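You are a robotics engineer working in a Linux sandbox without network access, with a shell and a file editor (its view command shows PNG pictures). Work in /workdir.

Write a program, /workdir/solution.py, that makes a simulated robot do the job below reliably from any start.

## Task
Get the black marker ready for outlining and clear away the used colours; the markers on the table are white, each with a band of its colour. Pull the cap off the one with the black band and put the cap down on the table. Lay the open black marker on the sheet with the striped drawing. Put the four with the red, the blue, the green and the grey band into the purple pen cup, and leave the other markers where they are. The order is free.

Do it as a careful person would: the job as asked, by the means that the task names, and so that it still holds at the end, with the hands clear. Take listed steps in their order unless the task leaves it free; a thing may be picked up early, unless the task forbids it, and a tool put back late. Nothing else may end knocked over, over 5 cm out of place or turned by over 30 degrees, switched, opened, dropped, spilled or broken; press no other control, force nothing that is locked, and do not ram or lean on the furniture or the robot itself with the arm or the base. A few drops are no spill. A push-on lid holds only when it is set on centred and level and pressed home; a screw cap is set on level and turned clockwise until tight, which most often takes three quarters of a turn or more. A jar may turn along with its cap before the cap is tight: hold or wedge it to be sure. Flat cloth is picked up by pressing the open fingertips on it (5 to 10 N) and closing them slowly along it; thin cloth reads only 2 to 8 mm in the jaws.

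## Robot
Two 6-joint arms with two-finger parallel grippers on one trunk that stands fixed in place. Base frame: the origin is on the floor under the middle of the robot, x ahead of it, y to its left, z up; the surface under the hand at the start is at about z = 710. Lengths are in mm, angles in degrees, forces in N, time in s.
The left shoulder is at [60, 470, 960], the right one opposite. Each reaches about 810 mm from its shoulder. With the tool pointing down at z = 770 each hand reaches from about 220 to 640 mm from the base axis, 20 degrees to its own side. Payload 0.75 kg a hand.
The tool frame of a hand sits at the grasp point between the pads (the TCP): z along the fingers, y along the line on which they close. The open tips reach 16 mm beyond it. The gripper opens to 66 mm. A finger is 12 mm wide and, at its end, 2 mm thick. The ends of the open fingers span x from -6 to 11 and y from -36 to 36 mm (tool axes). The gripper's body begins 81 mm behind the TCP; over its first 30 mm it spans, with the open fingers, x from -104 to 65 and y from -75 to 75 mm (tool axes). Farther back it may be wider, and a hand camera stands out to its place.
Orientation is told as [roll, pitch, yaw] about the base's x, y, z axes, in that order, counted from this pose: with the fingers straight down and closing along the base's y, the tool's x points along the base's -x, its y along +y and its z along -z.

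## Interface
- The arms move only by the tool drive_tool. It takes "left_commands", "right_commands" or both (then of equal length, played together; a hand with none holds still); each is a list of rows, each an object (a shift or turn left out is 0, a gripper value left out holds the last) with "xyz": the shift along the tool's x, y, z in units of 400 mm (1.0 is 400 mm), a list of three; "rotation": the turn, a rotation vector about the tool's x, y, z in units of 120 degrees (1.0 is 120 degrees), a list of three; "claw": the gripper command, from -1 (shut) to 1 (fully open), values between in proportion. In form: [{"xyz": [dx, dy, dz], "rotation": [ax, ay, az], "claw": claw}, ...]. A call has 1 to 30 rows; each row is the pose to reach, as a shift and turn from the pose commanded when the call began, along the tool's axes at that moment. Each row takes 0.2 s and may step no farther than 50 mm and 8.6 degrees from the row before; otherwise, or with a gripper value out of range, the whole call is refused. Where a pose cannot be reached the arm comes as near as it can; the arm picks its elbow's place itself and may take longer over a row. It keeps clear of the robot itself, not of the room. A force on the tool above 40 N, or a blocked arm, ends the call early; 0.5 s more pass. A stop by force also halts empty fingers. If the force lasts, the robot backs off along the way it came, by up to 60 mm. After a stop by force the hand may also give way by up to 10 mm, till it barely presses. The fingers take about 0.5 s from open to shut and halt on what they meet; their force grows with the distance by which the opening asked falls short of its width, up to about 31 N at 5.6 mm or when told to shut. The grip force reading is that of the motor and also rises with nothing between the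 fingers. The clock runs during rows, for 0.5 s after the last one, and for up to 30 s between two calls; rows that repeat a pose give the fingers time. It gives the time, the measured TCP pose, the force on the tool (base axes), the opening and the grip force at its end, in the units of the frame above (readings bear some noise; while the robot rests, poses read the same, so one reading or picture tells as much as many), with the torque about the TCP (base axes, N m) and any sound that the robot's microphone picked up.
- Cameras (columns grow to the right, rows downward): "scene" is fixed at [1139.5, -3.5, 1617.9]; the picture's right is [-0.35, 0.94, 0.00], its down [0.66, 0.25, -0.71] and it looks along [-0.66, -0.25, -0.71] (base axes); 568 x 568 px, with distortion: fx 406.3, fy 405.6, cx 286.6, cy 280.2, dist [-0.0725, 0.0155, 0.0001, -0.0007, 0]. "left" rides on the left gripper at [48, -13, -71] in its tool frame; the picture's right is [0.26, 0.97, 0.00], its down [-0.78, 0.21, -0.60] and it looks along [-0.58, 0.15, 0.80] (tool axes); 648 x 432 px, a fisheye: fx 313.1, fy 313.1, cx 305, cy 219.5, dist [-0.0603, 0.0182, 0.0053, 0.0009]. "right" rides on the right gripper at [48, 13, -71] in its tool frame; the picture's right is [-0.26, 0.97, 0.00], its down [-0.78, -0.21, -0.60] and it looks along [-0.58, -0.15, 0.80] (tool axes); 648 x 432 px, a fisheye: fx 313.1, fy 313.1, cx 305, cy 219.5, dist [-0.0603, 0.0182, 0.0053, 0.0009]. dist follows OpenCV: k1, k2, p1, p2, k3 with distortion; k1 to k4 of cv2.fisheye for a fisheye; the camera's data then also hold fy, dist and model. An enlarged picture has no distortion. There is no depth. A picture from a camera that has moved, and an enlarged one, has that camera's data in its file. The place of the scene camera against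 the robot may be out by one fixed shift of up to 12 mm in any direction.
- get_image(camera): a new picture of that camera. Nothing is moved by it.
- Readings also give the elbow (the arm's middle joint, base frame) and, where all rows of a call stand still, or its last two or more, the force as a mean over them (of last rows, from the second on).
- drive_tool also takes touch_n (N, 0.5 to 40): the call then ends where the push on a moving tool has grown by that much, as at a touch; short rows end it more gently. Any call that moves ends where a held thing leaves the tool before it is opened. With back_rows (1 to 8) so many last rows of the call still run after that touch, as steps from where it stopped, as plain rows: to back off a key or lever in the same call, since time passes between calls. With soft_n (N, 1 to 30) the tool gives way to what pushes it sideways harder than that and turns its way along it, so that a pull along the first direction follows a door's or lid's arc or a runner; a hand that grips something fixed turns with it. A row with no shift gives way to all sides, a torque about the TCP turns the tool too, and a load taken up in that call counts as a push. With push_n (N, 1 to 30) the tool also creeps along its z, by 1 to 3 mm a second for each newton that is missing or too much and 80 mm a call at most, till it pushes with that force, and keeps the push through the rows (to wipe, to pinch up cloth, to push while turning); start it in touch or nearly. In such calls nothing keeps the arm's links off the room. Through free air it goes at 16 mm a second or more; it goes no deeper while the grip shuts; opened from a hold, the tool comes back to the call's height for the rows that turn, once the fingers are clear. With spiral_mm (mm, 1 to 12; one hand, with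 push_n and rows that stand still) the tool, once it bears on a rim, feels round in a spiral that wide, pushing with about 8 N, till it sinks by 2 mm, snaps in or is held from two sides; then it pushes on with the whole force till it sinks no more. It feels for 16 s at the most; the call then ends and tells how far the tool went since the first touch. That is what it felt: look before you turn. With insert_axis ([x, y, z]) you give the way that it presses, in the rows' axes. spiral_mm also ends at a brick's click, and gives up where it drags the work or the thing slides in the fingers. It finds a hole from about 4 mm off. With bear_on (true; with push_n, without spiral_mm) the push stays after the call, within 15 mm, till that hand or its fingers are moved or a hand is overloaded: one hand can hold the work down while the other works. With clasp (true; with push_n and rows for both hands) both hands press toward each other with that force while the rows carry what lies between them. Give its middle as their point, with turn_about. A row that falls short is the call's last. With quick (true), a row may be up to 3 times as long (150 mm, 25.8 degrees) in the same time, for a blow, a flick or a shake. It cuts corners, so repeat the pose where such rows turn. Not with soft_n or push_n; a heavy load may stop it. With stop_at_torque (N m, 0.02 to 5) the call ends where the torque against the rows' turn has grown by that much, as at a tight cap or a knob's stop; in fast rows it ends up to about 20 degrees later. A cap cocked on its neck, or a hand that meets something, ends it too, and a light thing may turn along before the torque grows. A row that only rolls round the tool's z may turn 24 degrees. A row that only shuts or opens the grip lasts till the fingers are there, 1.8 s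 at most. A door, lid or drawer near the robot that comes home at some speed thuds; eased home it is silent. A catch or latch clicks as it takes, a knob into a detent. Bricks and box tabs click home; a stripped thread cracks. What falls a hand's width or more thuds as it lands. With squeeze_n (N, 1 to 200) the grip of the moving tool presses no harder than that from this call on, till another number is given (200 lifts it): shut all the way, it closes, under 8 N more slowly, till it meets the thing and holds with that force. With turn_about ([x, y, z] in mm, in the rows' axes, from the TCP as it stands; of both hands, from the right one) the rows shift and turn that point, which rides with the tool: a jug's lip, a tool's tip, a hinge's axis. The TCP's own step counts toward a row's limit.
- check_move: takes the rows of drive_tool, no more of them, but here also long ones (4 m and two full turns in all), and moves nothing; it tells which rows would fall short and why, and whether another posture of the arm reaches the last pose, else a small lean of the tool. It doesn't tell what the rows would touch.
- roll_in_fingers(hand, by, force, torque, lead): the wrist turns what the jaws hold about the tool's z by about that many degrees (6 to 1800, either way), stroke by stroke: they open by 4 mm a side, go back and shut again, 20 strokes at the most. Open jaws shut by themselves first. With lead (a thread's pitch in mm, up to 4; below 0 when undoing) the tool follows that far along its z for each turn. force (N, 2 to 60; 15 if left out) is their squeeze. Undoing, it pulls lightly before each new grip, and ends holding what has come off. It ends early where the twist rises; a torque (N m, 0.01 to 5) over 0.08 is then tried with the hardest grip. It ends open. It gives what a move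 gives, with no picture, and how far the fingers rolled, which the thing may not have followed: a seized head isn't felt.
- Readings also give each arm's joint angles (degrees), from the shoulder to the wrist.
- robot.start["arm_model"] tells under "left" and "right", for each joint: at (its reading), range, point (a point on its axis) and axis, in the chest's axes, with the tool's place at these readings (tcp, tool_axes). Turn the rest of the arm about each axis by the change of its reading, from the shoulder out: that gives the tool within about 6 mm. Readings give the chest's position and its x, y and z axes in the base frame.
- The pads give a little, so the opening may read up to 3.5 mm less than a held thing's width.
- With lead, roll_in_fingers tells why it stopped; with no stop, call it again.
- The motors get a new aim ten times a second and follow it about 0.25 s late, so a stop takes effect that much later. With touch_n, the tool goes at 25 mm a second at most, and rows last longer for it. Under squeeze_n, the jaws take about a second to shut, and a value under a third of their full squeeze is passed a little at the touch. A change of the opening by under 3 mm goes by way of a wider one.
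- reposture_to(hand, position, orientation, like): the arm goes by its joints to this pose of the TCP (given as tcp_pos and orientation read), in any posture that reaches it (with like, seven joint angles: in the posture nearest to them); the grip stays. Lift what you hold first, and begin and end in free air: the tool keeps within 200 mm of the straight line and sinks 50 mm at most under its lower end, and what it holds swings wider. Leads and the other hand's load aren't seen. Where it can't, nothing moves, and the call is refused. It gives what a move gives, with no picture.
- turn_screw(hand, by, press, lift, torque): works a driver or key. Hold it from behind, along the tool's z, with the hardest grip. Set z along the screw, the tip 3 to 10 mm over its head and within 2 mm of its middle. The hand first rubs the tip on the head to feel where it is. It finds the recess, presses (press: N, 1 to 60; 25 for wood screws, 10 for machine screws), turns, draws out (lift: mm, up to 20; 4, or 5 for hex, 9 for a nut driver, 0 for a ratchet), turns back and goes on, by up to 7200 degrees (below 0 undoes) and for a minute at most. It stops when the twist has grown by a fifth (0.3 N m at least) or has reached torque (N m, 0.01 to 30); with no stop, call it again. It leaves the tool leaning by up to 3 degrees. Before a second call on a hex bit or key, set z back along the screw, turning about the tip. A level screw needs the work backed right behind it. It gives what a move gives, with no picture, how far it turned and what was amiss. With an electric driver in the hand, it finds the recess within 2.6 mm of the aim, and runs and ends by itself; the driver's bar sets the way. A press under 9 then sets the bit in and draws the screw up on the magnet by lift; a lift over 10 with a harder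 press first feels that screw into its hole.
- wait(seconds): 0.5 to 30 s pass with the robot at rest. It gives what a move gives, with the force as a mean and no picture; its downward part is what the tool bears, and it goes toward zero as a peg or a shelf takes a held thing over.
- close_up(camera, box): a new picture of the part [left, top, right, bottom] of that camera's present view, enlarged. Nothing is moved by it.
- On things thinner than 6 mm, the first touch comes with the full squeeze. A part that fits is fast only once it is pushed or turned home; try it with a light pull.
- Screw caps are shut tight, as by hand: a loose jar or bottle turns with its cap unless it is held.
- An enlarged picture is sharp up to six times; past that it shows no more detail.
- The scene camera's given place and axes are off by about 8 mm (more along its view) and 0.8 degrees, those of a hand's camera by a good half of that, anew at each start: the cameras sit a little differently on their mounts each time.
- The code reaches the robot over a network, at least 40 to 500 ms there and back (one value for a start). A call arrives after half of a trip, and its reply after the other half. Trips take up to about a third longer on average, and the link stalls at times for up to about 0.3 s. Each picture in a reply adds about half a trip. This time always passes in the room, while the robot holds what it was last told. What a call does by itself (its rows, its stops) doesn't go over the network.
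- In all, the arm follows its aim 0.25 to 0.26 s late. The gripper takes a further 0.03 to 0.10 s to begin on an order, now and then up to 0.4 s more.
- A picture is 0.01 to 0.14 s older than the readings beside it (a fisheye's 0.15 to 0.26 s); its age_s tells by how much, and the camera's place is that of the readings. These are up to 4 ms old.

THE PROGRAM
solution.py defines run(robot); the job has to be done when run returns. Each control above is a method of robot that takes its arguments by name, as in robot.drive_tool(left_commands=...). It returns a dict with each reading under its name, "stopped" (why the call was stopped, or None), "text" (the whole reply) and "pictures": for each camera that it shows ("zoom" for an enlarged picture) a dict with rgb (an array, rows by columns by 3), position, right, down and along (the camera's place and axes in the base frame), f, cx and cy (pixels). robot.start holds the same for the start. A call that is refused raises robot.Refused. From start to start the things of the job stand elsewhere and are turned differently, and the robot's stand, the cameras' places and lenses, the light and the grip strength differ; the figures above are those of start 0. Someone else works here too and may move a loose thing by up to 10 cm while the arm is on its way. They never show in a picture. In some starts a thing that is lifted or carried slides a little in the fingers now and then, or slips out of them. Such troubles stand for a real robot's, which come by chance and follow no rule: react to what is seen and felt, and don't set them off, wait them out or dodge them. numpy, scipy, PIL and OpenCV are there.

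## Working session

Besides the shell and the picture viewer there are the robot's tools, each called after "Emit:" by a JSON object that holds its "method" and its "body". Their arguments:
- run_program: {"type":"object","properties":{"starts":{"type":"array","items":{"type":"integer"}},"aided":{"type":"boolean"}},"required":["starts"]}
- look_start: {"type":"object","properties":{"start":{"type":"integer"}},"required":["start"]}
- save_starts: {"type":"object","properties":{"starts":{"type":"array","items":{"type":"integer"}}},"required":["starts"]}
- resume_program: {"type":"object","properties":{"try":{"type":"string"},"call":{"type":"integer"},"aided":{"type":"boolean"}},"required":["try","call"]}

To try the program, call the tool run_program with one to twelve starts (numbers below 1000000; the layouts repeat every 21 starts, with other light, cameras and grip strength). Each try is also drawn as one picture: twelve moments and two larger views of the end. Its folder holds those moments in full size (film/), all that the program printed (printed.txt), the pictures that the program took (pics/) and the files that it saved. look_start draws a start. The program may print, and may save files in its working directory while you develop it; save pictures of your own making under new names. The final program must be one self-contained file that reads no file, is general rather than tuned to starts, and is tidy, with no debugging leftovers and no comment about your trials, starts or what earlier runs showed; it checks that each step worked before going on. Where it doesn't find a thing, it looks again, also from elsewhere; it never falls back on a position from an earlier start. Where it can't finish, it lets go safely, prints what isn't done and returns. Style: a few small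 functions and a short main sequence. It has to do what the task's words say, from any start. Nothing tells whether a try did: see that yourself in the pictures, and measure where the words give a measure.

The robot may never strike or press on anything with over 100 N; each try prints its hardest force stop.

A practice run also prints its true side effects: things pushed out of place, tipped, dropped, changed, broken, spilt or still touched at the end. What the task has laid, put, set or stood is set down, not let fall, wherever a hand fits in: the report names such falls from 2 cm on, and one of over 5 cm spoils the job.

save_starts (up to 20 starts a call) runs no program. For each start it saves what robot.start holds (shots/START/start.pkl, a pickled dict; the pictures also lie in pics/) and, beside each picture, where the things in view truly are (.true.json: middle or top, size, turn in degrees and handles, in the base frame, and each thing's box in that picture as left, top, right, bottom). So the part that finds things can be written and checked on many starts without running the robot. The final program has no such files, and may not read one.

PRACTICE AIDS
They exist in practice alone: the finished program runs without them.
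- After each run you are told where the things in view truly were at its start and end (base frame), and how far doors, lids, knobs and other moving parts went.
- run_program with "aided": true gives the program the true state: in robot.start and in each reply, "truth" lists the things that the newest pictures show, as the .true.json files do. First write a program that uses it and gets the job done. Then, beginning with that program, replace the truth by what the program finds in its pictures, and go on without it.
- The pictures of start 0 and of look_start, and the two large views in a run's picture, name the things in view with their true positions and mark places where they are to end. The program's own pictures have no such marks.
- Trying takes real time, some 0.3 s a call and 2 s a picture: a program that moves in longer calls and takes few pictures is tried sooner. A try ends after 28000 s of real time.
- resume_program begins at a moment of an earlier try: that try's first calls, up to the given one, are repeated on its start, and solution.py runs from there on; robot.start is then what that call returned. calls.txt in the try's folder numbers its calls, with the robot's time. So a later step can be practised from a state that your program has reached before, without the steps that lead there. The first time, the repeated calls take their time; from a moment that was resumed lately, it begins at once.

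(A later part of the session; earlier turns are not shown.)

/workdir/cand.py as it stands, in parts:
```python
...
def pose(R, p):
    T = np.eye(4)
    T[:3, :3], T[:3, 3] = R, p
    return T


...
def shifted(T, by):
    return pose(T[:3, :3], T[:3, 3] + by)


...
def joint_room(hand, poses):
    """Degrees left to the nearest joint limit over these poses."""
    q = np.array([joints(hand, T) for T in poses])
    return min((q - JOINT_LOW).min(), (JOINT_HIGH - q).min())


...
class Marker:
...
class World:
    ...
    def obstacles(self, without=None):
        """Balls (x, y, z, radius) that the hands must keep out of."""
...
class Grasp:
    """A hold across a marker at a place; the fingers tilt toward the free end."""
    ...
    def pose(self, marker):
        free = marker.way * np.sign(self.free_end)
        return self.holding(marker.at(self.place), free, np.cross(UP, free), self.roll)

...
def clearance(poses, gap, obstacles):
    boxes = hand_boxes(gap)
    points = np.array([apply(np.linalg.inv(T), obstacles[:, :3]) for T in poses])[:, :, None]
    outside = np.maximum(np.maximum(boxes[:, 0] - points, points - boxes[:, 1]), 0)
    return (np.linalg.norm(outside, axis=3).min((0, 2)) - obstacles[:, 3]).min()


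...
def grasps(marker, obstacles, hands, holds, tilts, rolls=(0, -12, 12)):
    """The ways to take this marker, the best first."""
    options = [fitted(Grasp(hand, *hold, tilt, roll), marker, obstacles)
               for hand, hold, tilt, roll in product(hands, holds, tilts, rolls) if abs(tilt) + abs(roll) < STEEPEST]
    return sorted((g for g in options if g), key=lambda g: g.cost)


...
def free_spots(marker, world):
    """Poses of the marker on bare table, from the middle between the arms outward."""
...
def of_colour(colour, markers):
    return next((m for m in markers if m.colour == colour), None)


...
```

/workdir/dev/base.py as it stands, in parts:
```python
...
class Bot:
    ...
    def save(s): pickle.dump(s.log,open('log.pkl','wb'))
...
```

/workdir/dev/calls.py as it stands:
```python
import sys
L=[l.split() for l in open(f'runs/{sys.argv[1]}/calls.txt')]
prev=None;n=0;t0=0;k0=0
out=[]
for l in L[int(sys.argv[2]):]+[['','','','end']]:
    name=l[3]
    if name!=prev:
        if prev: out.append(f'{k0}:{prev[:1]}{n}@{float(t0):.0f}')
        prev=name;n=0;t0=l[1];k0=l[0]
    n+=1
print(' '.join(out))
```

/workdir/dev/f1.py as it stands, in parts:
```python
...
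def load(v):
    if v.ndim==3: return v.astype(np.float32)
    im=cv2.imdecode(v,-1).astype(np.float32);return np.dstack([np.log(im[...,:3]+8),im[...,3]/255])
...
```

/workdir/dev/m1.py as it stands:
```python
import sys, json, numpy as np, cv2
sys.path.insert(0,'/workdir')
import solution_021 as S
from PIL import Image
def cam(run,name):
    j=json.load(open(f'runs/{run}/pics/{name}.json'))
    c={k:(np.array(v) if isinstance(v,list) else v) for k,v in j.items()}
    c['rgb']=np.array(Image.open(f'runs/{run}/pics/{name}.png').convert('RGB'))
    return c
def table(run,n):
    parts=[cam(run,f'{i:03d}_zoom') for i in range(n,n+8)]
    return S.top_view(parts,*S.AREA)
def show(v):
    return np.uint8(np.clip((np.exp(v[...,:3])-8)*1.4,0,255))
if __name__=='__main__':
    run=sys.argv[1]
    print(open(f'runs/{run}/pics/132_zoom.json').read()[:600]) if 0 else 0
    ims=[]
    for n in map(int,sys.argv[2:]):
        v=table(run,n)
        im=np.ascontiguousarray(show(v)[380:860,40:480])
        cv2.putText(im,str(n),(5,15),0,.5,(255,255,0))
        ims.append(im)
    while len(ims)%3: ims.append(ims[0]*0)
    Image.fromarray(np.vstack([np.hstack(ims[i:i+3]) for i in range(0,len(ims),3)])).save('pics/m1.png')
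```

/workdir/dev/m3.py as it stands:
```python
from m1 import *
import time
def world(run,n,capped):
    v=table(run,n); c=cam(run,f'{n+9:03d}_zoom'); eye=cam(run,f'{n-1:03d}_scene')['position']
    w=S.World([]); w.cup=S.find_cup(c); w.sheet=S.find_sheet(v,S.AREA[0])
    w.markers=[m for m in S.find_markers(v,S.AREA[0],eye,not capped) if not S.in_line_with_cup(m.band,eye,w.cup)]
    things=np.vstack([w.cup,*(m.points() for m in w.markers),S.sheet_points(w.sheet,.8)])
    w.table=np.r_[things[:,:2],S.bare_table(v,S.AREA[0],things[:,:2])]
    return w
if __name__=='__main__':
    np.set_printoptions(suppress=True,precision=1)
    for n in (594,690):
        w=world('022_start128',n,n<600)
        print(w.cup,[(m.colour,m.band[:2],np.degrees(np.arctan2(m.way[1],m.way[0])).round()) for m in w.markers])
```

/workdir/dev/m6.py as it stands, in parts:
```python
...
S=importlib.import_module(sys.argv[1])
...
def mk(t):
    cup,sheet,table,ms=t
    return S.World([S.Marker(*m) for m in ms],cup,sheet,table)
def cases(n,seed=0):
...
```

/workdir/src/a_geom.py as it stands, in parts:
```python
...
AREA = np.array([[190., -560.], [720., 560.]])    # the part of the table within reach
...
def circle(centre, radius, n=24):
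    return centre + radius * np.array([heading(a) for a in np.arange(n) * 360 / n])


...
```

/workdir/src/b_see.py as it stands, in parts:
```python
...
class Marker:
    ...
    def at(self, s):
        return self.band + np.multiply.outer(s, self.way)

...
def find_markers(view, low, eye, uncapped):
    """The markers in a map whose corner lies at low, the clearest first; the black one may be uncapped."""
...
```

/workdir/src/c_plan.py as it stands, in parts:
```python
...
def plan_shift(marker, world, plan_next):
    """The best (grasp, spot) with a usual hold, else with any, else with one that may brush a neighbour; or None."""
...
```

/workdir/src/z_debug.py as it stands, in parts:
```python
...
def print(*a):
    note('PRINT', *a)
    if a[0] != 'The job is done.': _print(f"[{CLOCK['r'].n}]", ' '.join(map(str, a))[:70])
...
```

```bash
cd /workdir; cat > dev/m10.py <<'E'
from m3 import *
import cand as C, pickle, os
np.set_printoptions(suppress=True,precision=0)
if not os.path.exists('dev/w128.pkl'):
    w=world('022_start128',690,False); pickle.dump((w.cup,w.sheet,w.table,[(m.colour,m.band,m.way) for m in w.markers]),open('dev/w128.pkl','wb'))
cup,sheet,table,ms=pickle.load(open('dev/w128.pkl','rb')); w=C.World([C.Marker(*m) for m in ms],cup,sheet,table)
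w.cap=np.array([520,170,716.]); m=C.of_colour('black',w.markers); obs=w.obstacles(m)
for slack in (0,6):
    picks=C.grasps(m,obs-[0,0,0,slack],C.HANDS,[h for h in C.ANYHOW if h[0]<0],(-35,-25,-12,0,12,22,32,40,47),range(-33,34,11))
    print(slack,[(p.hand[0],p.place,p.free_end,p.tilt,p.roll,round(p.cost)) for p in picks][:12])
from itertools import product
best=[]
for hand,hold,tilt,roll in product(C.HANDS,[(8,C.TIP),(8,C.TAIL),(0,C.TIP),(0,C.TAIL)]+[h for h in C.ANYHOW if h[0]<0],(-35,-25,-12,0,12,22,32,40,47),range(-33,34,11)):
    g=C.Grasp(hand,*hold,tilt,roll); path=[C.shifted(g.pose(m),h*C.UP) for h in (0,30,65,100)]
    room=C.joint_room(hand,path[::2])
    if room>-3:
        a=C.clearance(path,21,obs[obs[:,3]==7]); b=C.clearance(path,21,obs[obs[:,3]==10])
        best.append((round(min(a,b),1),round(a),round(b),round(room),hand[0],hold[0],hold[1],tilt,roll))
best.sort(reverse=True)
for b in best[:14]: print(*b)
print(len(C.free_spots(m,w)))
d=pickle.load(open('shots/0/start.pkl','rb'))['arm_model']['left']; print(str(d)[:900])
E
time OMP_NUM_THREADS=1 OPENBLAS_NUM_THREADS=1 python3 dev/m10.py
```

```text
0 []
6 [('r', -22.0, 36.0, 0, -22, 13), ('r', -22.0, -96.0, 0, 22, 13), ('r', -40.0, 36.0, 12, -33, 17), ('r', -22.0, 36.0, 12, -33, 19), ('r', -4.0, 36.0, 12, -33, 19), ('r', -40.0, 36.0, 0, -33, 20), ('r', -4.0, 36.0, 0, -33, 21), ('r', -22.0, 36.0, 0, -33, 21)]
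4.1 4 12 -2 r 0 36.0 0 -22
4.1 4 11 -2 r 0 -96.0 0 22
2.9 4 3 6 r 8 36.0 12 -22
1.9 2 9 -1 r -4.0 36.0 0 -22
1.9 2 7 -1 r -4.0 -96.0 0 22
1.5 4 2 6 r 8 -96.0 -12 22
0.3 0 31 -1 r 8 36.0 0 -33
0.3 0 30 0 r 8 -96.0 0 33
0.3 0 27 1 r 0 36.0 0 -33
0.3 0 25 1 r 0 -96.0 0 33
-0.1 1 0 3 r -22.0 36.0 0 -22
-0.4 0 0 11 r -40.0 36.0 12 -33
-0.9 -1 23 2 r -4.0 36.0 0 -33
-0.9 -1 21 0 r -4.0 -96.0 0 33
0
{'at': [53.21, 23.25, 0.0, 64.53, -0.01, 92.99, 53.08], 'range': [[-175.0, 175.0], [-104.0, 70.0], [0.0, 0.0], [2.0, 178.0], [-175.0, 175.0], [-105.0, 126.0], [-175.0, 175.0]], 'point': [[60.0, 470.0, -48.0], [60.0, 470.0, 0.0], [60.0, 470.0, 0.0], [163.7, 331.3, 252.1], [283.4, 171.3, 259.9], [343.2, 91.3, 263.7], [342.4, 92.4, 159.0]], 'axis': [[0.0, 0.0, -1.0], [0.8008, 0.5989, 0.0], [0.0, 0.0, 0.0], [0.8008, 0.5989, 0.0], [-0.5984, 0.8002, -0.0387], [0.8008, 0.5989, 0.0002], [0.0079, -0.0109, 0.9999]], 'slides': [False, False, False, False, False, False, False], 'tcp': [341.7, 93.5, 64.0], 'tool_axes': [[-1.0, 0.0014, 0.0071], [0.0015, 0.9999, 0.0109], [-0.0071, 0.0109, -0.9999]]}
real	0m13.623s
user	0m13.433s
sys	0m0.841s
```

```bash
cd /workdir; cat > dev/m11.py <<'E'
import sys; sys.argv=['x','cand']
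from m6 import *
np.set_printoptions(suppress=True,precision=0)
import matplotlib; matplotlib.use('Agg'); import matplotlib.pyplot as plt
fig,ax=plt.subplots(3,4,figsize=(12,11))
for (run,(a,b)),x in zip(W,ax.ravel()):
    x.plot(*a[2].T,'c.',ms=4); x.plot(*b[2].T,'r.',ms=1.5); x.set_title(run); x.set_aspect(1); x.set_xlim(150,750); x.set_ylim(-560,400)
plt.tight_layout(); plt.savefig('pics/m11.png',dpi=75)
cup,sheet,table,ms=pickle.load(open('dev/w128.pkl','rb')); w=S.World([S.Marker(*m) for m in ms],cup,sheet,table)
a=mk(dict(W)['022_start128'][0])
w.table=np.r_[w.table,[m.at(S.MIDDLE)[:2] for m in a.markers],[[505,85]]]
w.cap=np.array([520,170,716.]); m=S.of_colour('black',w.markers)
print(len(S.free_spots(m,w)),S.plan_shift(m,w,S.plan_laying))
E
time OMP_NUM_THREADS=1 OPENBLAS_NUM_THREADS=1 python3 dev/m11.py
```

```text
Traceback (most recent call last):
  File "/workdir/dev/m11.py", line 4, in <module>
    import matplotlib; matplotlib.use('Agg'); import matplotlib.pyplot as plt
    ^^^^^^^^^^^^^^^^^
ModuleNotFoundError: No module named 'matplotlib'

real	0m0.650s
user	0m0.582s
sys	0m0.064s
```

View /workdir/pics/m11.png

```text
The path /workdir/pics/m11.png does not exist. Please provide a valid path.
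```

```bash
cd /workdir; cat > dev/m11.py <<'E'
import sys; sys.argv=['x','cand']
from m6 import *
import cv2
np.set_printoptions(suppress=True,precision=0)
ims=[]
for run,(a,b) in W:
    im=np.full((320,200,3),255,np.uint8)
    for pts,col,r in ((a[2],(220,200,0),2),(b[2],(0,0,200),0)):
        for x,y in pts: cv2.circle(im,(int((x-150)/3),int((y+560)/3)),r,col,-1)
    cv2.putText(im,run[-3:],(3,12),0,.45,(0,0,0)); ims.append(im)
ims+= [ims[0]*0]*(12-len(ims))
cv2.imwrite('pics/m11.png',np.vstack([np.hstack(ims[:6]),np.hstack(ims[6:])]))
cup,sheet,table,ms=pickle.load(open('dev/w128.pkl','rb')); w=S.World([S.Marker(*m) for m in ms],cup,sheet,table)
a=mk(dict(W)['022_start128'][0])
w.table=np.r_[w.table,[m.at(S.MIDDLE)[:2] for m in a.markers],[[505,85]]]
w.cap=np.array([520,170,716.]); m=S.of_colour('black',w.markers)
print(len(S.free_spots(m,w)),S.plan_shift(m,w,S.plan_laying))
E
time OMP_NUM_THREADS=1 OPENBLAS_NUM_THREADS=1 python3 dev/m11.py
```

```text
16 (Grasp(hand='right', place=-22.0, free_end=-96.0, tilt=0, roll=22, opening=26, cost=np.float64(12.711316325827529)), Marker(colour='black', band=array([415., -25., 716.]), way=array([1., 1., 0.])))
real	0m15.780s
user	0m15.604s
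sys	0m0.105s
```

View /workdir/pics/m11.png

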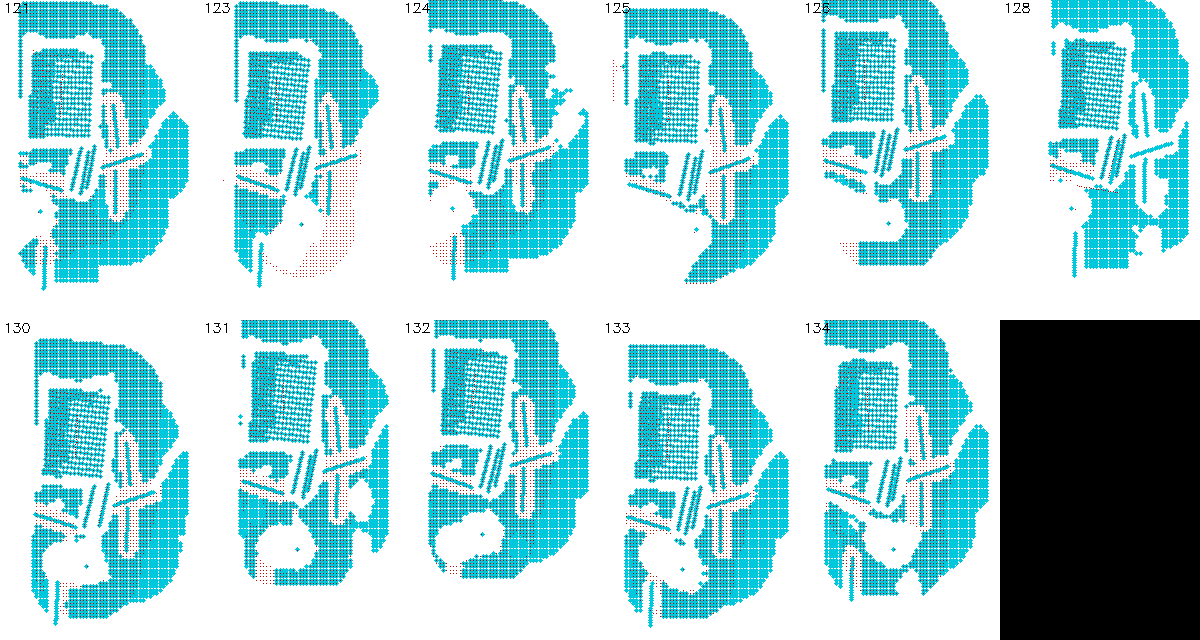

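```bash
cd /workdir; cat > dev/m12.py <<'E'
from m6 import *
part=int(sys.argv[2]); T={r:a[2] for r,(a,b) in W}; stat={}
for i,(run,kind,w,m) in enumerate(cases(240)):
    if i%2!=part: continue
    w.table=np.r_[w.table,T[run]]
    planner={'used':S.plan_clearing,'capped':S.plan_uncapping,'open':S.plan_laying}[kind]
    if planner(m,w): continue
    tiers=[]; real=S.best_spot
    S.best_spot=lambda p,*a: tiers.append(len(p)) or real(p,*a)
    t=time.time(); plan=S.plan_shift(m,w,planner); S.best_spot=real
    k=(len(tiers) if plan else 0); stat[k]=stat.get(k,0)+1
    if k!=1 or time.time()-t>40: print(i,kind,tiers,plan and (plan[0].hand[0],plan[0].place,plan[0].free_end,plan[0].tilt,plan[0].roll),round(time.time()-t),'s',flush=True)
print(stat)
E
export OMP_NUM_THREADS=1 OPENBLAS_NUM_THREADS=1; python3 dev/m12.py cand 0 > dev/o0.txt 2>&1 & python3 dev/m12.py cand 1 > dev/o1.txt 2>&1; wait; cat dev/o0.txt dev/o1.txt
```

```text
Still running in the background as job /tmp/bash_jobs.1000/a8a1410eb324 (pid 7629).
```

```bash
cd /workdir; cat dev/o0.txt dev/o1.txt
```

```text
8 capped [22, 36] ('r', 28.0, 36.0, 0, -11) 36 s
14 used [2] ('r', -40.0, 36.0, 0, 22) 47 s
38 used [0, 0, 11] ('r', -86.0, 36.0, 12, 0) 20 s
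54 capped [0, 10] ('r', -86.0, 36.0, 32, 0) 7 s
58 used [0, 0, 3] ('l', -4.0, 36.0, 0, 11) 44 s
72 used [9] ('r', -76.0, 36.0, 12, 22) 48 s
102 open [36] ('l', -76.0, 36.0, 22, 11) 51 s
106 used [0, 11] ('l', 19.0, 36.0, 0, 0) 13 s
120 used [0, 0, 0] None 4 s
188 used [0, 0, 2] ('r', -86.0, -96.0, 12, -33) 57 s
192 capped [0, 0, 0] None 2 s
212 used [0, 0, 0] None 4 s
222 used [2] ('r', -20.0, -96.0, -12, 33) 42 s
228 capped [0, 6] ('r', -86.0, 36.0, 40, 22) 13 s
238 used [0, 2] ('l', -76.0, -96.0, 22, 33) 6 s
{1: 37, 2: 5, 3: 3, 0: 3}
25 used [0, 17] ('l', -86.0, 36.0, 40, 0) 19 s
27 used [3] ('r', -76.0, 36.0, 32, 22) 46 s
41 used [0, 2] ('l', 28.0, -96.0, 32, -11) 14 s
83 used [0, 4] ('l', -86.0, 36.0, 40, 0) 10 s
89 used [0, 0, 1] ('r', -40.0, 36.0, -12, -33) 36 s
107 used [0, 0, 0] None 2 s
119 open [0, 0, 0] None 3 s
139 used [27] ('r', -76.0, 36.0, -12, 22) 49 s
155 used [0, 6] ('l', 28.0, 36.0, -12, 22) 5 s
159 open [23] ('r', -20.0, -96.0, 12, 22) 122 s
163 used [0, 0, 0] None 3 s
175 used [0, 1, 6] ('l', -40.0, 36.0, -25, -33) 5 s
187 used [0, 0, 9] ('r', -86.0, 36.0, 40, 11) 18 s
203 used [0, 5] ('l', 28.0, 36.0, 12, 0) 12 s
209 used [8] ('r', -76.0, 36.0, 22, 22) 67 s
215 used [15] ('l', -58.0, 36.0, 12, 22) 64 s
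235 used [6] ('l', -58.0, 36.0, 0, -33) 68 s
{1: 36, 2: 5, 3: 3, 0: 3}
```

```bash
cd /workdir; python3 dev/calls.py 021_start114 105 | sed -E 's/@[0-9]+//g; s/ [0-9]+:/ /g' | cut -c1-1400; ls runs/021_start114/pics | grep -E "(left|right).png" | sed 's/.png//' | sort -n | tr '\n' ' '
```

```text
106:c7 g1 c1 g1 d5 w1 g1 d5 w1 g1 d5 w1 g1 d9 w1 g1 d5 w1 g1 d4 w1 g1 d9 w1 g1 d4 w1 g1 d5 w1 g1 d6 w1 g1 d4 w1 g1 d4 w1 g1 d9 w1 g1 d5 w1 g1 d5 w1 g1 d8 w1 g1 d5 w1 g1 d4 w1 g1 d8 w1 g1 d5 w1 g1 d5 w1 g1 d7 w1 g1 d5 w1 g1 d4 w1 g1 d8 w1 g1 d5 w1 g1 d4 w1 g1 d6 w1 g1 d5 w1 g1 d4 w1 g1 d7 w1 g1 d3 w1 g1 d5 w1 g1 d7 w1 g1 d8 w1 g1 d4 g1 c1 d25 g1 c1 d35 g1 c8 g1 c1 g1 c8 g1 c1 d4 w1 g1 d2 w1 g1 d4 g1 c1 d30 g1 c1 d35 g1 c8 g1 c1 g1 c8 g1 c1 d5 w1 g1 d4 g1 c1 d21 g1 d14 g1 c8 g1 c1 d5 w1 g1 d4 g1 d24 g1 c1 d35 g1 c8 g1 c1 g1 c8 g1 c1 d4 w1 g1 d4 g1 c1 d19 g1 c1 d31 g1 c8 g1 c1 g1 c8 g1 c1 d5 w1 g1 d3 g1 d20 g1 d22 g1 c8 g1 c1 d4 w1 g1 d8 w1 g1 d4 g1 d21 g1 d29 g1 c1 d12 g1 c8 g1 c1
000_left 000_right 146_left 154_left 162_left 175_left 183_left 190_left 202_left 209_left 216_left 225_left 232_left 238_left 251_left 258_left 266_left 277_left 284_left 291_left 302_left 309_left 317_left 326_right 334_right 340_right 351_left 358_left 365_left 373_right 381_right 387_right 397_left 402_left 409_left 419_right 429_right 525_right 529_right 631_right 691_right 785_left 872_right 936_left 946_right 
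```

View /workdir/runs/021_start114/film.png

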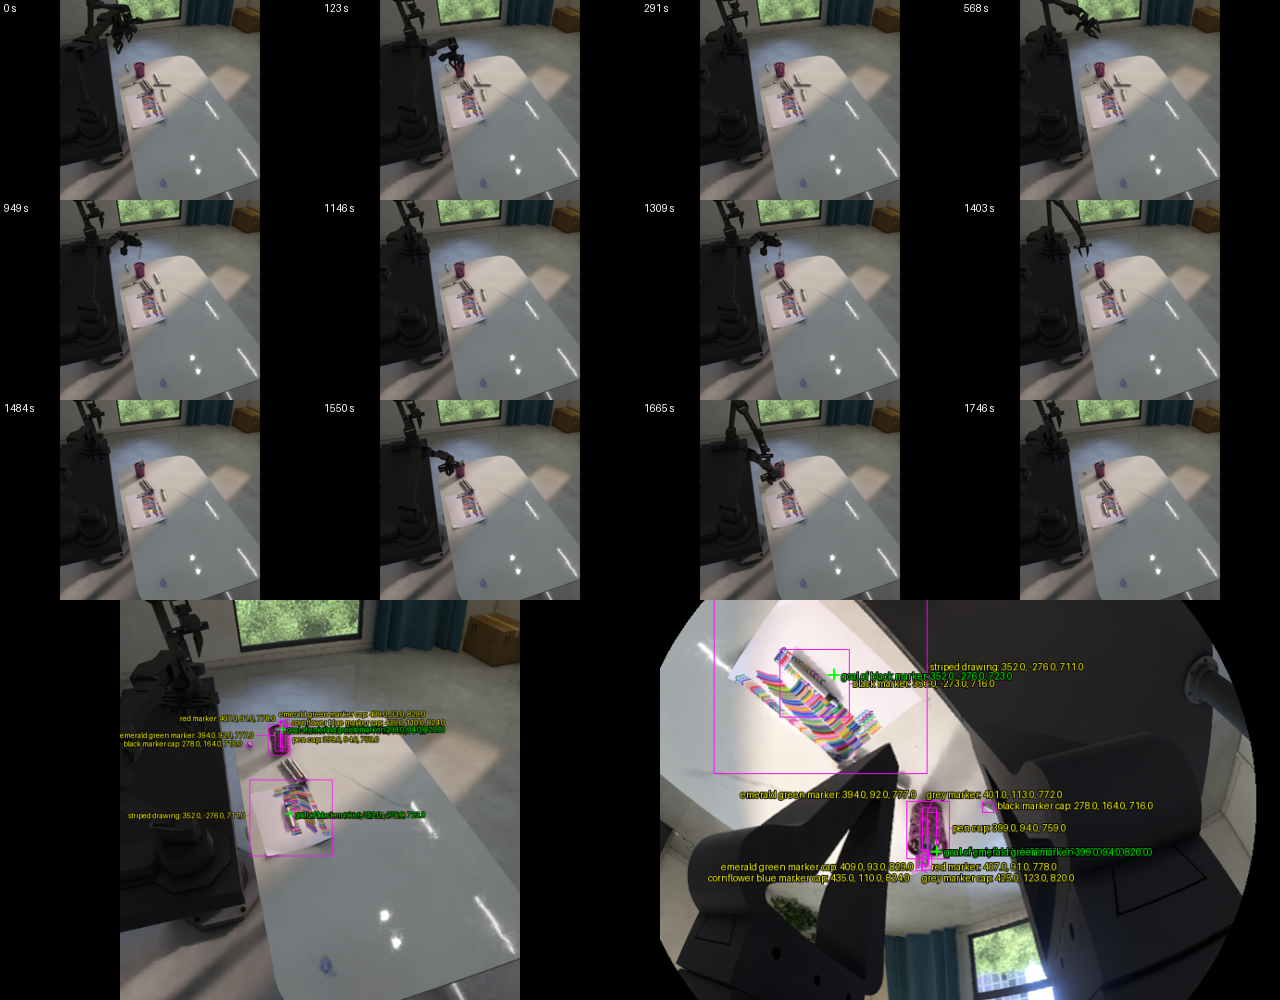

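```bash
cd /workdir; ls runs/021_start114/pics | grep -E "scene.png" | sed 's/.png//' | sort -n | head -6 | tr '\n' ' '; cat > dev/m13.py <<'E'
from m3 import *
import glob,re,os
np.set_printoptions(suppress=True,precision=2)
run='021_start114'
ns=sorted(int(re.match(r'\d+',os.path.basename(f)).group()) for f in glob.glob(f'runs/{run}/pics/*_scene.png'))
n=ns[3]+1; v=table(run,n); eye=cam(run,f'{n-1:03d}_scene')['position']
real=S.band_colour
def spy(view,p,way,u):
    c=real(view,p,way,u); q=p+S.AREA[0]
    if np.linalg.norm(q-[510,-70])<35: print('  ',q.round(),way,c)
    return c
S.band_colour=spy
print([(m.colour,m.band[:2].round()) for m in S.find_markers(v,S.AREA[0],eye,False)])
Image.fromarray(cv2.resize(np.uint8(np.clip(np.exp(v[...,:3])-8,0,255))[340:660,150:470],None,fx=2,fy=2)).save('pics/m1.png')
E
python3 dev/m13.py
```

```text
000_scene 009_scene 118_scene 127_scene 136_scene 138_scene    [505. -44.] [-0.95  0.3 ] [-0.38 -0.24  0.42]
[('black', array([ 518., -132.])), ('green', array([295., 291.])), (None, array([403., -64.])), ('red', array([320.,  19.])), (None, array([447., -67.])), (None, array([430., -49.])), ('blue', array([506., -44.])), ('grey', array([515.,   9.]))]
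```

View /workdir/pics/m1.png

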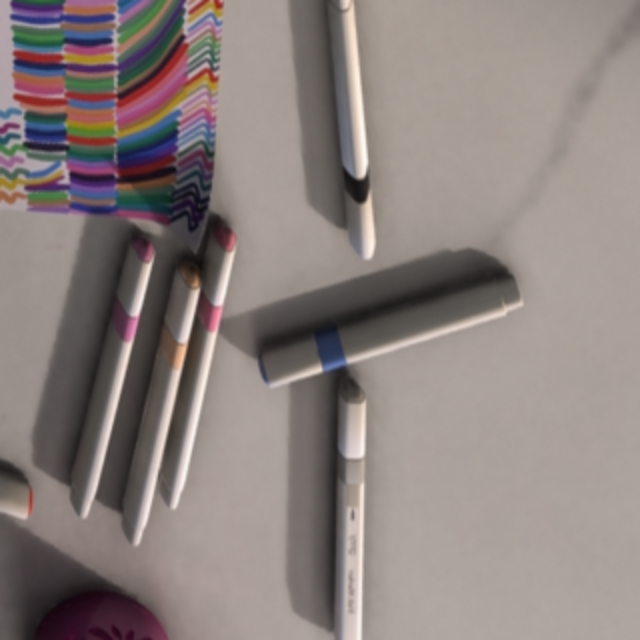

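```bash
cd /workdir; python3 clean.py; cp solution.py solution_023.py; diff solution_021.py solution.py | grep '^>' | cut -c1-125
```

```text
unused ['_', '__init__', 'run']
undefined ['trouble']
long [] 1159
> BY_CAP, BY_TAIL = (21., TAIL), (-76., TIP)     # holds: a place on the marker and the end that is left free
> BY_BARREL = ((-4., TAIL), (-20., TAIL), (-40., TIP), (-58., TIP), BY_TAIL)
> ANYHOW = tuple(product((28., 19., -4., -22., -40., -58., -76., -86.), (TAIL, TIP)))
> STEEPEST = 69.                   # tilt and roll together, beyond which the hand's body would meet the table
>     def overlaps(self, other):
>         return (np.linalg.norm(self.points()[:, None] - other.points(), axis=2).min(1) < 9).mean() > .3
> 
>         return any(map(Marker(None, np.r_[p + low[:2], AXIS], np.r_[way, 0]).overlaps, found))
>     def take_in(self, found, kept):
>         """Know of the found markers, and of the kept ones that are not among them."""
>         self.markers = found + [m for m in kept if not any(m.overlaps(other) for other in found)]
> 
>     """A hold across a marker at a place; the fingers tilt toward the free end."""
>     free_end: float
>         free = marker.way * np.sign(self.free_end)
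>         return self.holding(foot + abs(self.free_end - self.place) * up, -up, -np.cross(UP, way))
> def grasps(marker, obstacles, hands, holds, tilts, rolls=(0, -12, 12)):
>     options = [fitted(Grasp(hand, *hold, tilt, roll), marker, obstacles)
>                for hand, hold, tilt, roll in product(hands, holds, tilts, rolls) if abs(tilt) + abs(roll) < STEEPEST]
> def best_spot(picks, marker, world, plan_next):
>     """(grasp, spot) to lay the marker with one of these grasps where plan_next finds a way on, or None."""
> def plan_shift(marker, world, plan_next):
>     """The best (grasp, spot) with a usual hold, else with any, else with one that may brush a neighbour; or None."""
>     uncapped = marker.colour == 'black' and world.cap is not None
>     for holds, slack in (((*BY_BARREL, BY_CAP), 0), (ANYHOW, 0), (ANYHOW, 6)):
>         picks = grasps(marker, world.obstacles(marker) - [0, 0, 0, slack], HANDS,
>                        [hold for hold in holds if hold[0] < 0 or not uncapped],
>                        (-35, -25, -12, 0, 12, 22, 32, 40, 47), range(-33, 34, 11))
>         if plan := best_spot(picks[:36], marker, world, plan_next):
>             return plan
>     return None
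> 
> 
>     holds = sorted(((44, TAIL), (-44, TIP)), key=lambda hold: hold[1] != grasp.free_end)
>     poses = [backed(Grasp(grasp.hand, *hold, tilt, 0).pose(marker), 75 + 2 * tilt)
>              for hold, tilt in product(holds, (12, 25, 0, 40))]
>     found = find_markers(view, AREA[0], eye, world.cap is not None)
>     world.take_in([m for m in found if not in_line_with_cup(m.band, eye, world.cup)],
>                   [m for m in world.markers if m.colour is None])      # these stay, but may get covered
>         found = search(rig, f'{colour} marker', lambda cam, place: of_colour(colour, markers_in(cam, place, rig.world)))
>         rig.world.take_in([found], rig.world.markers)
>             rig.world.cap = seen.at(cap.place + drawn)
```

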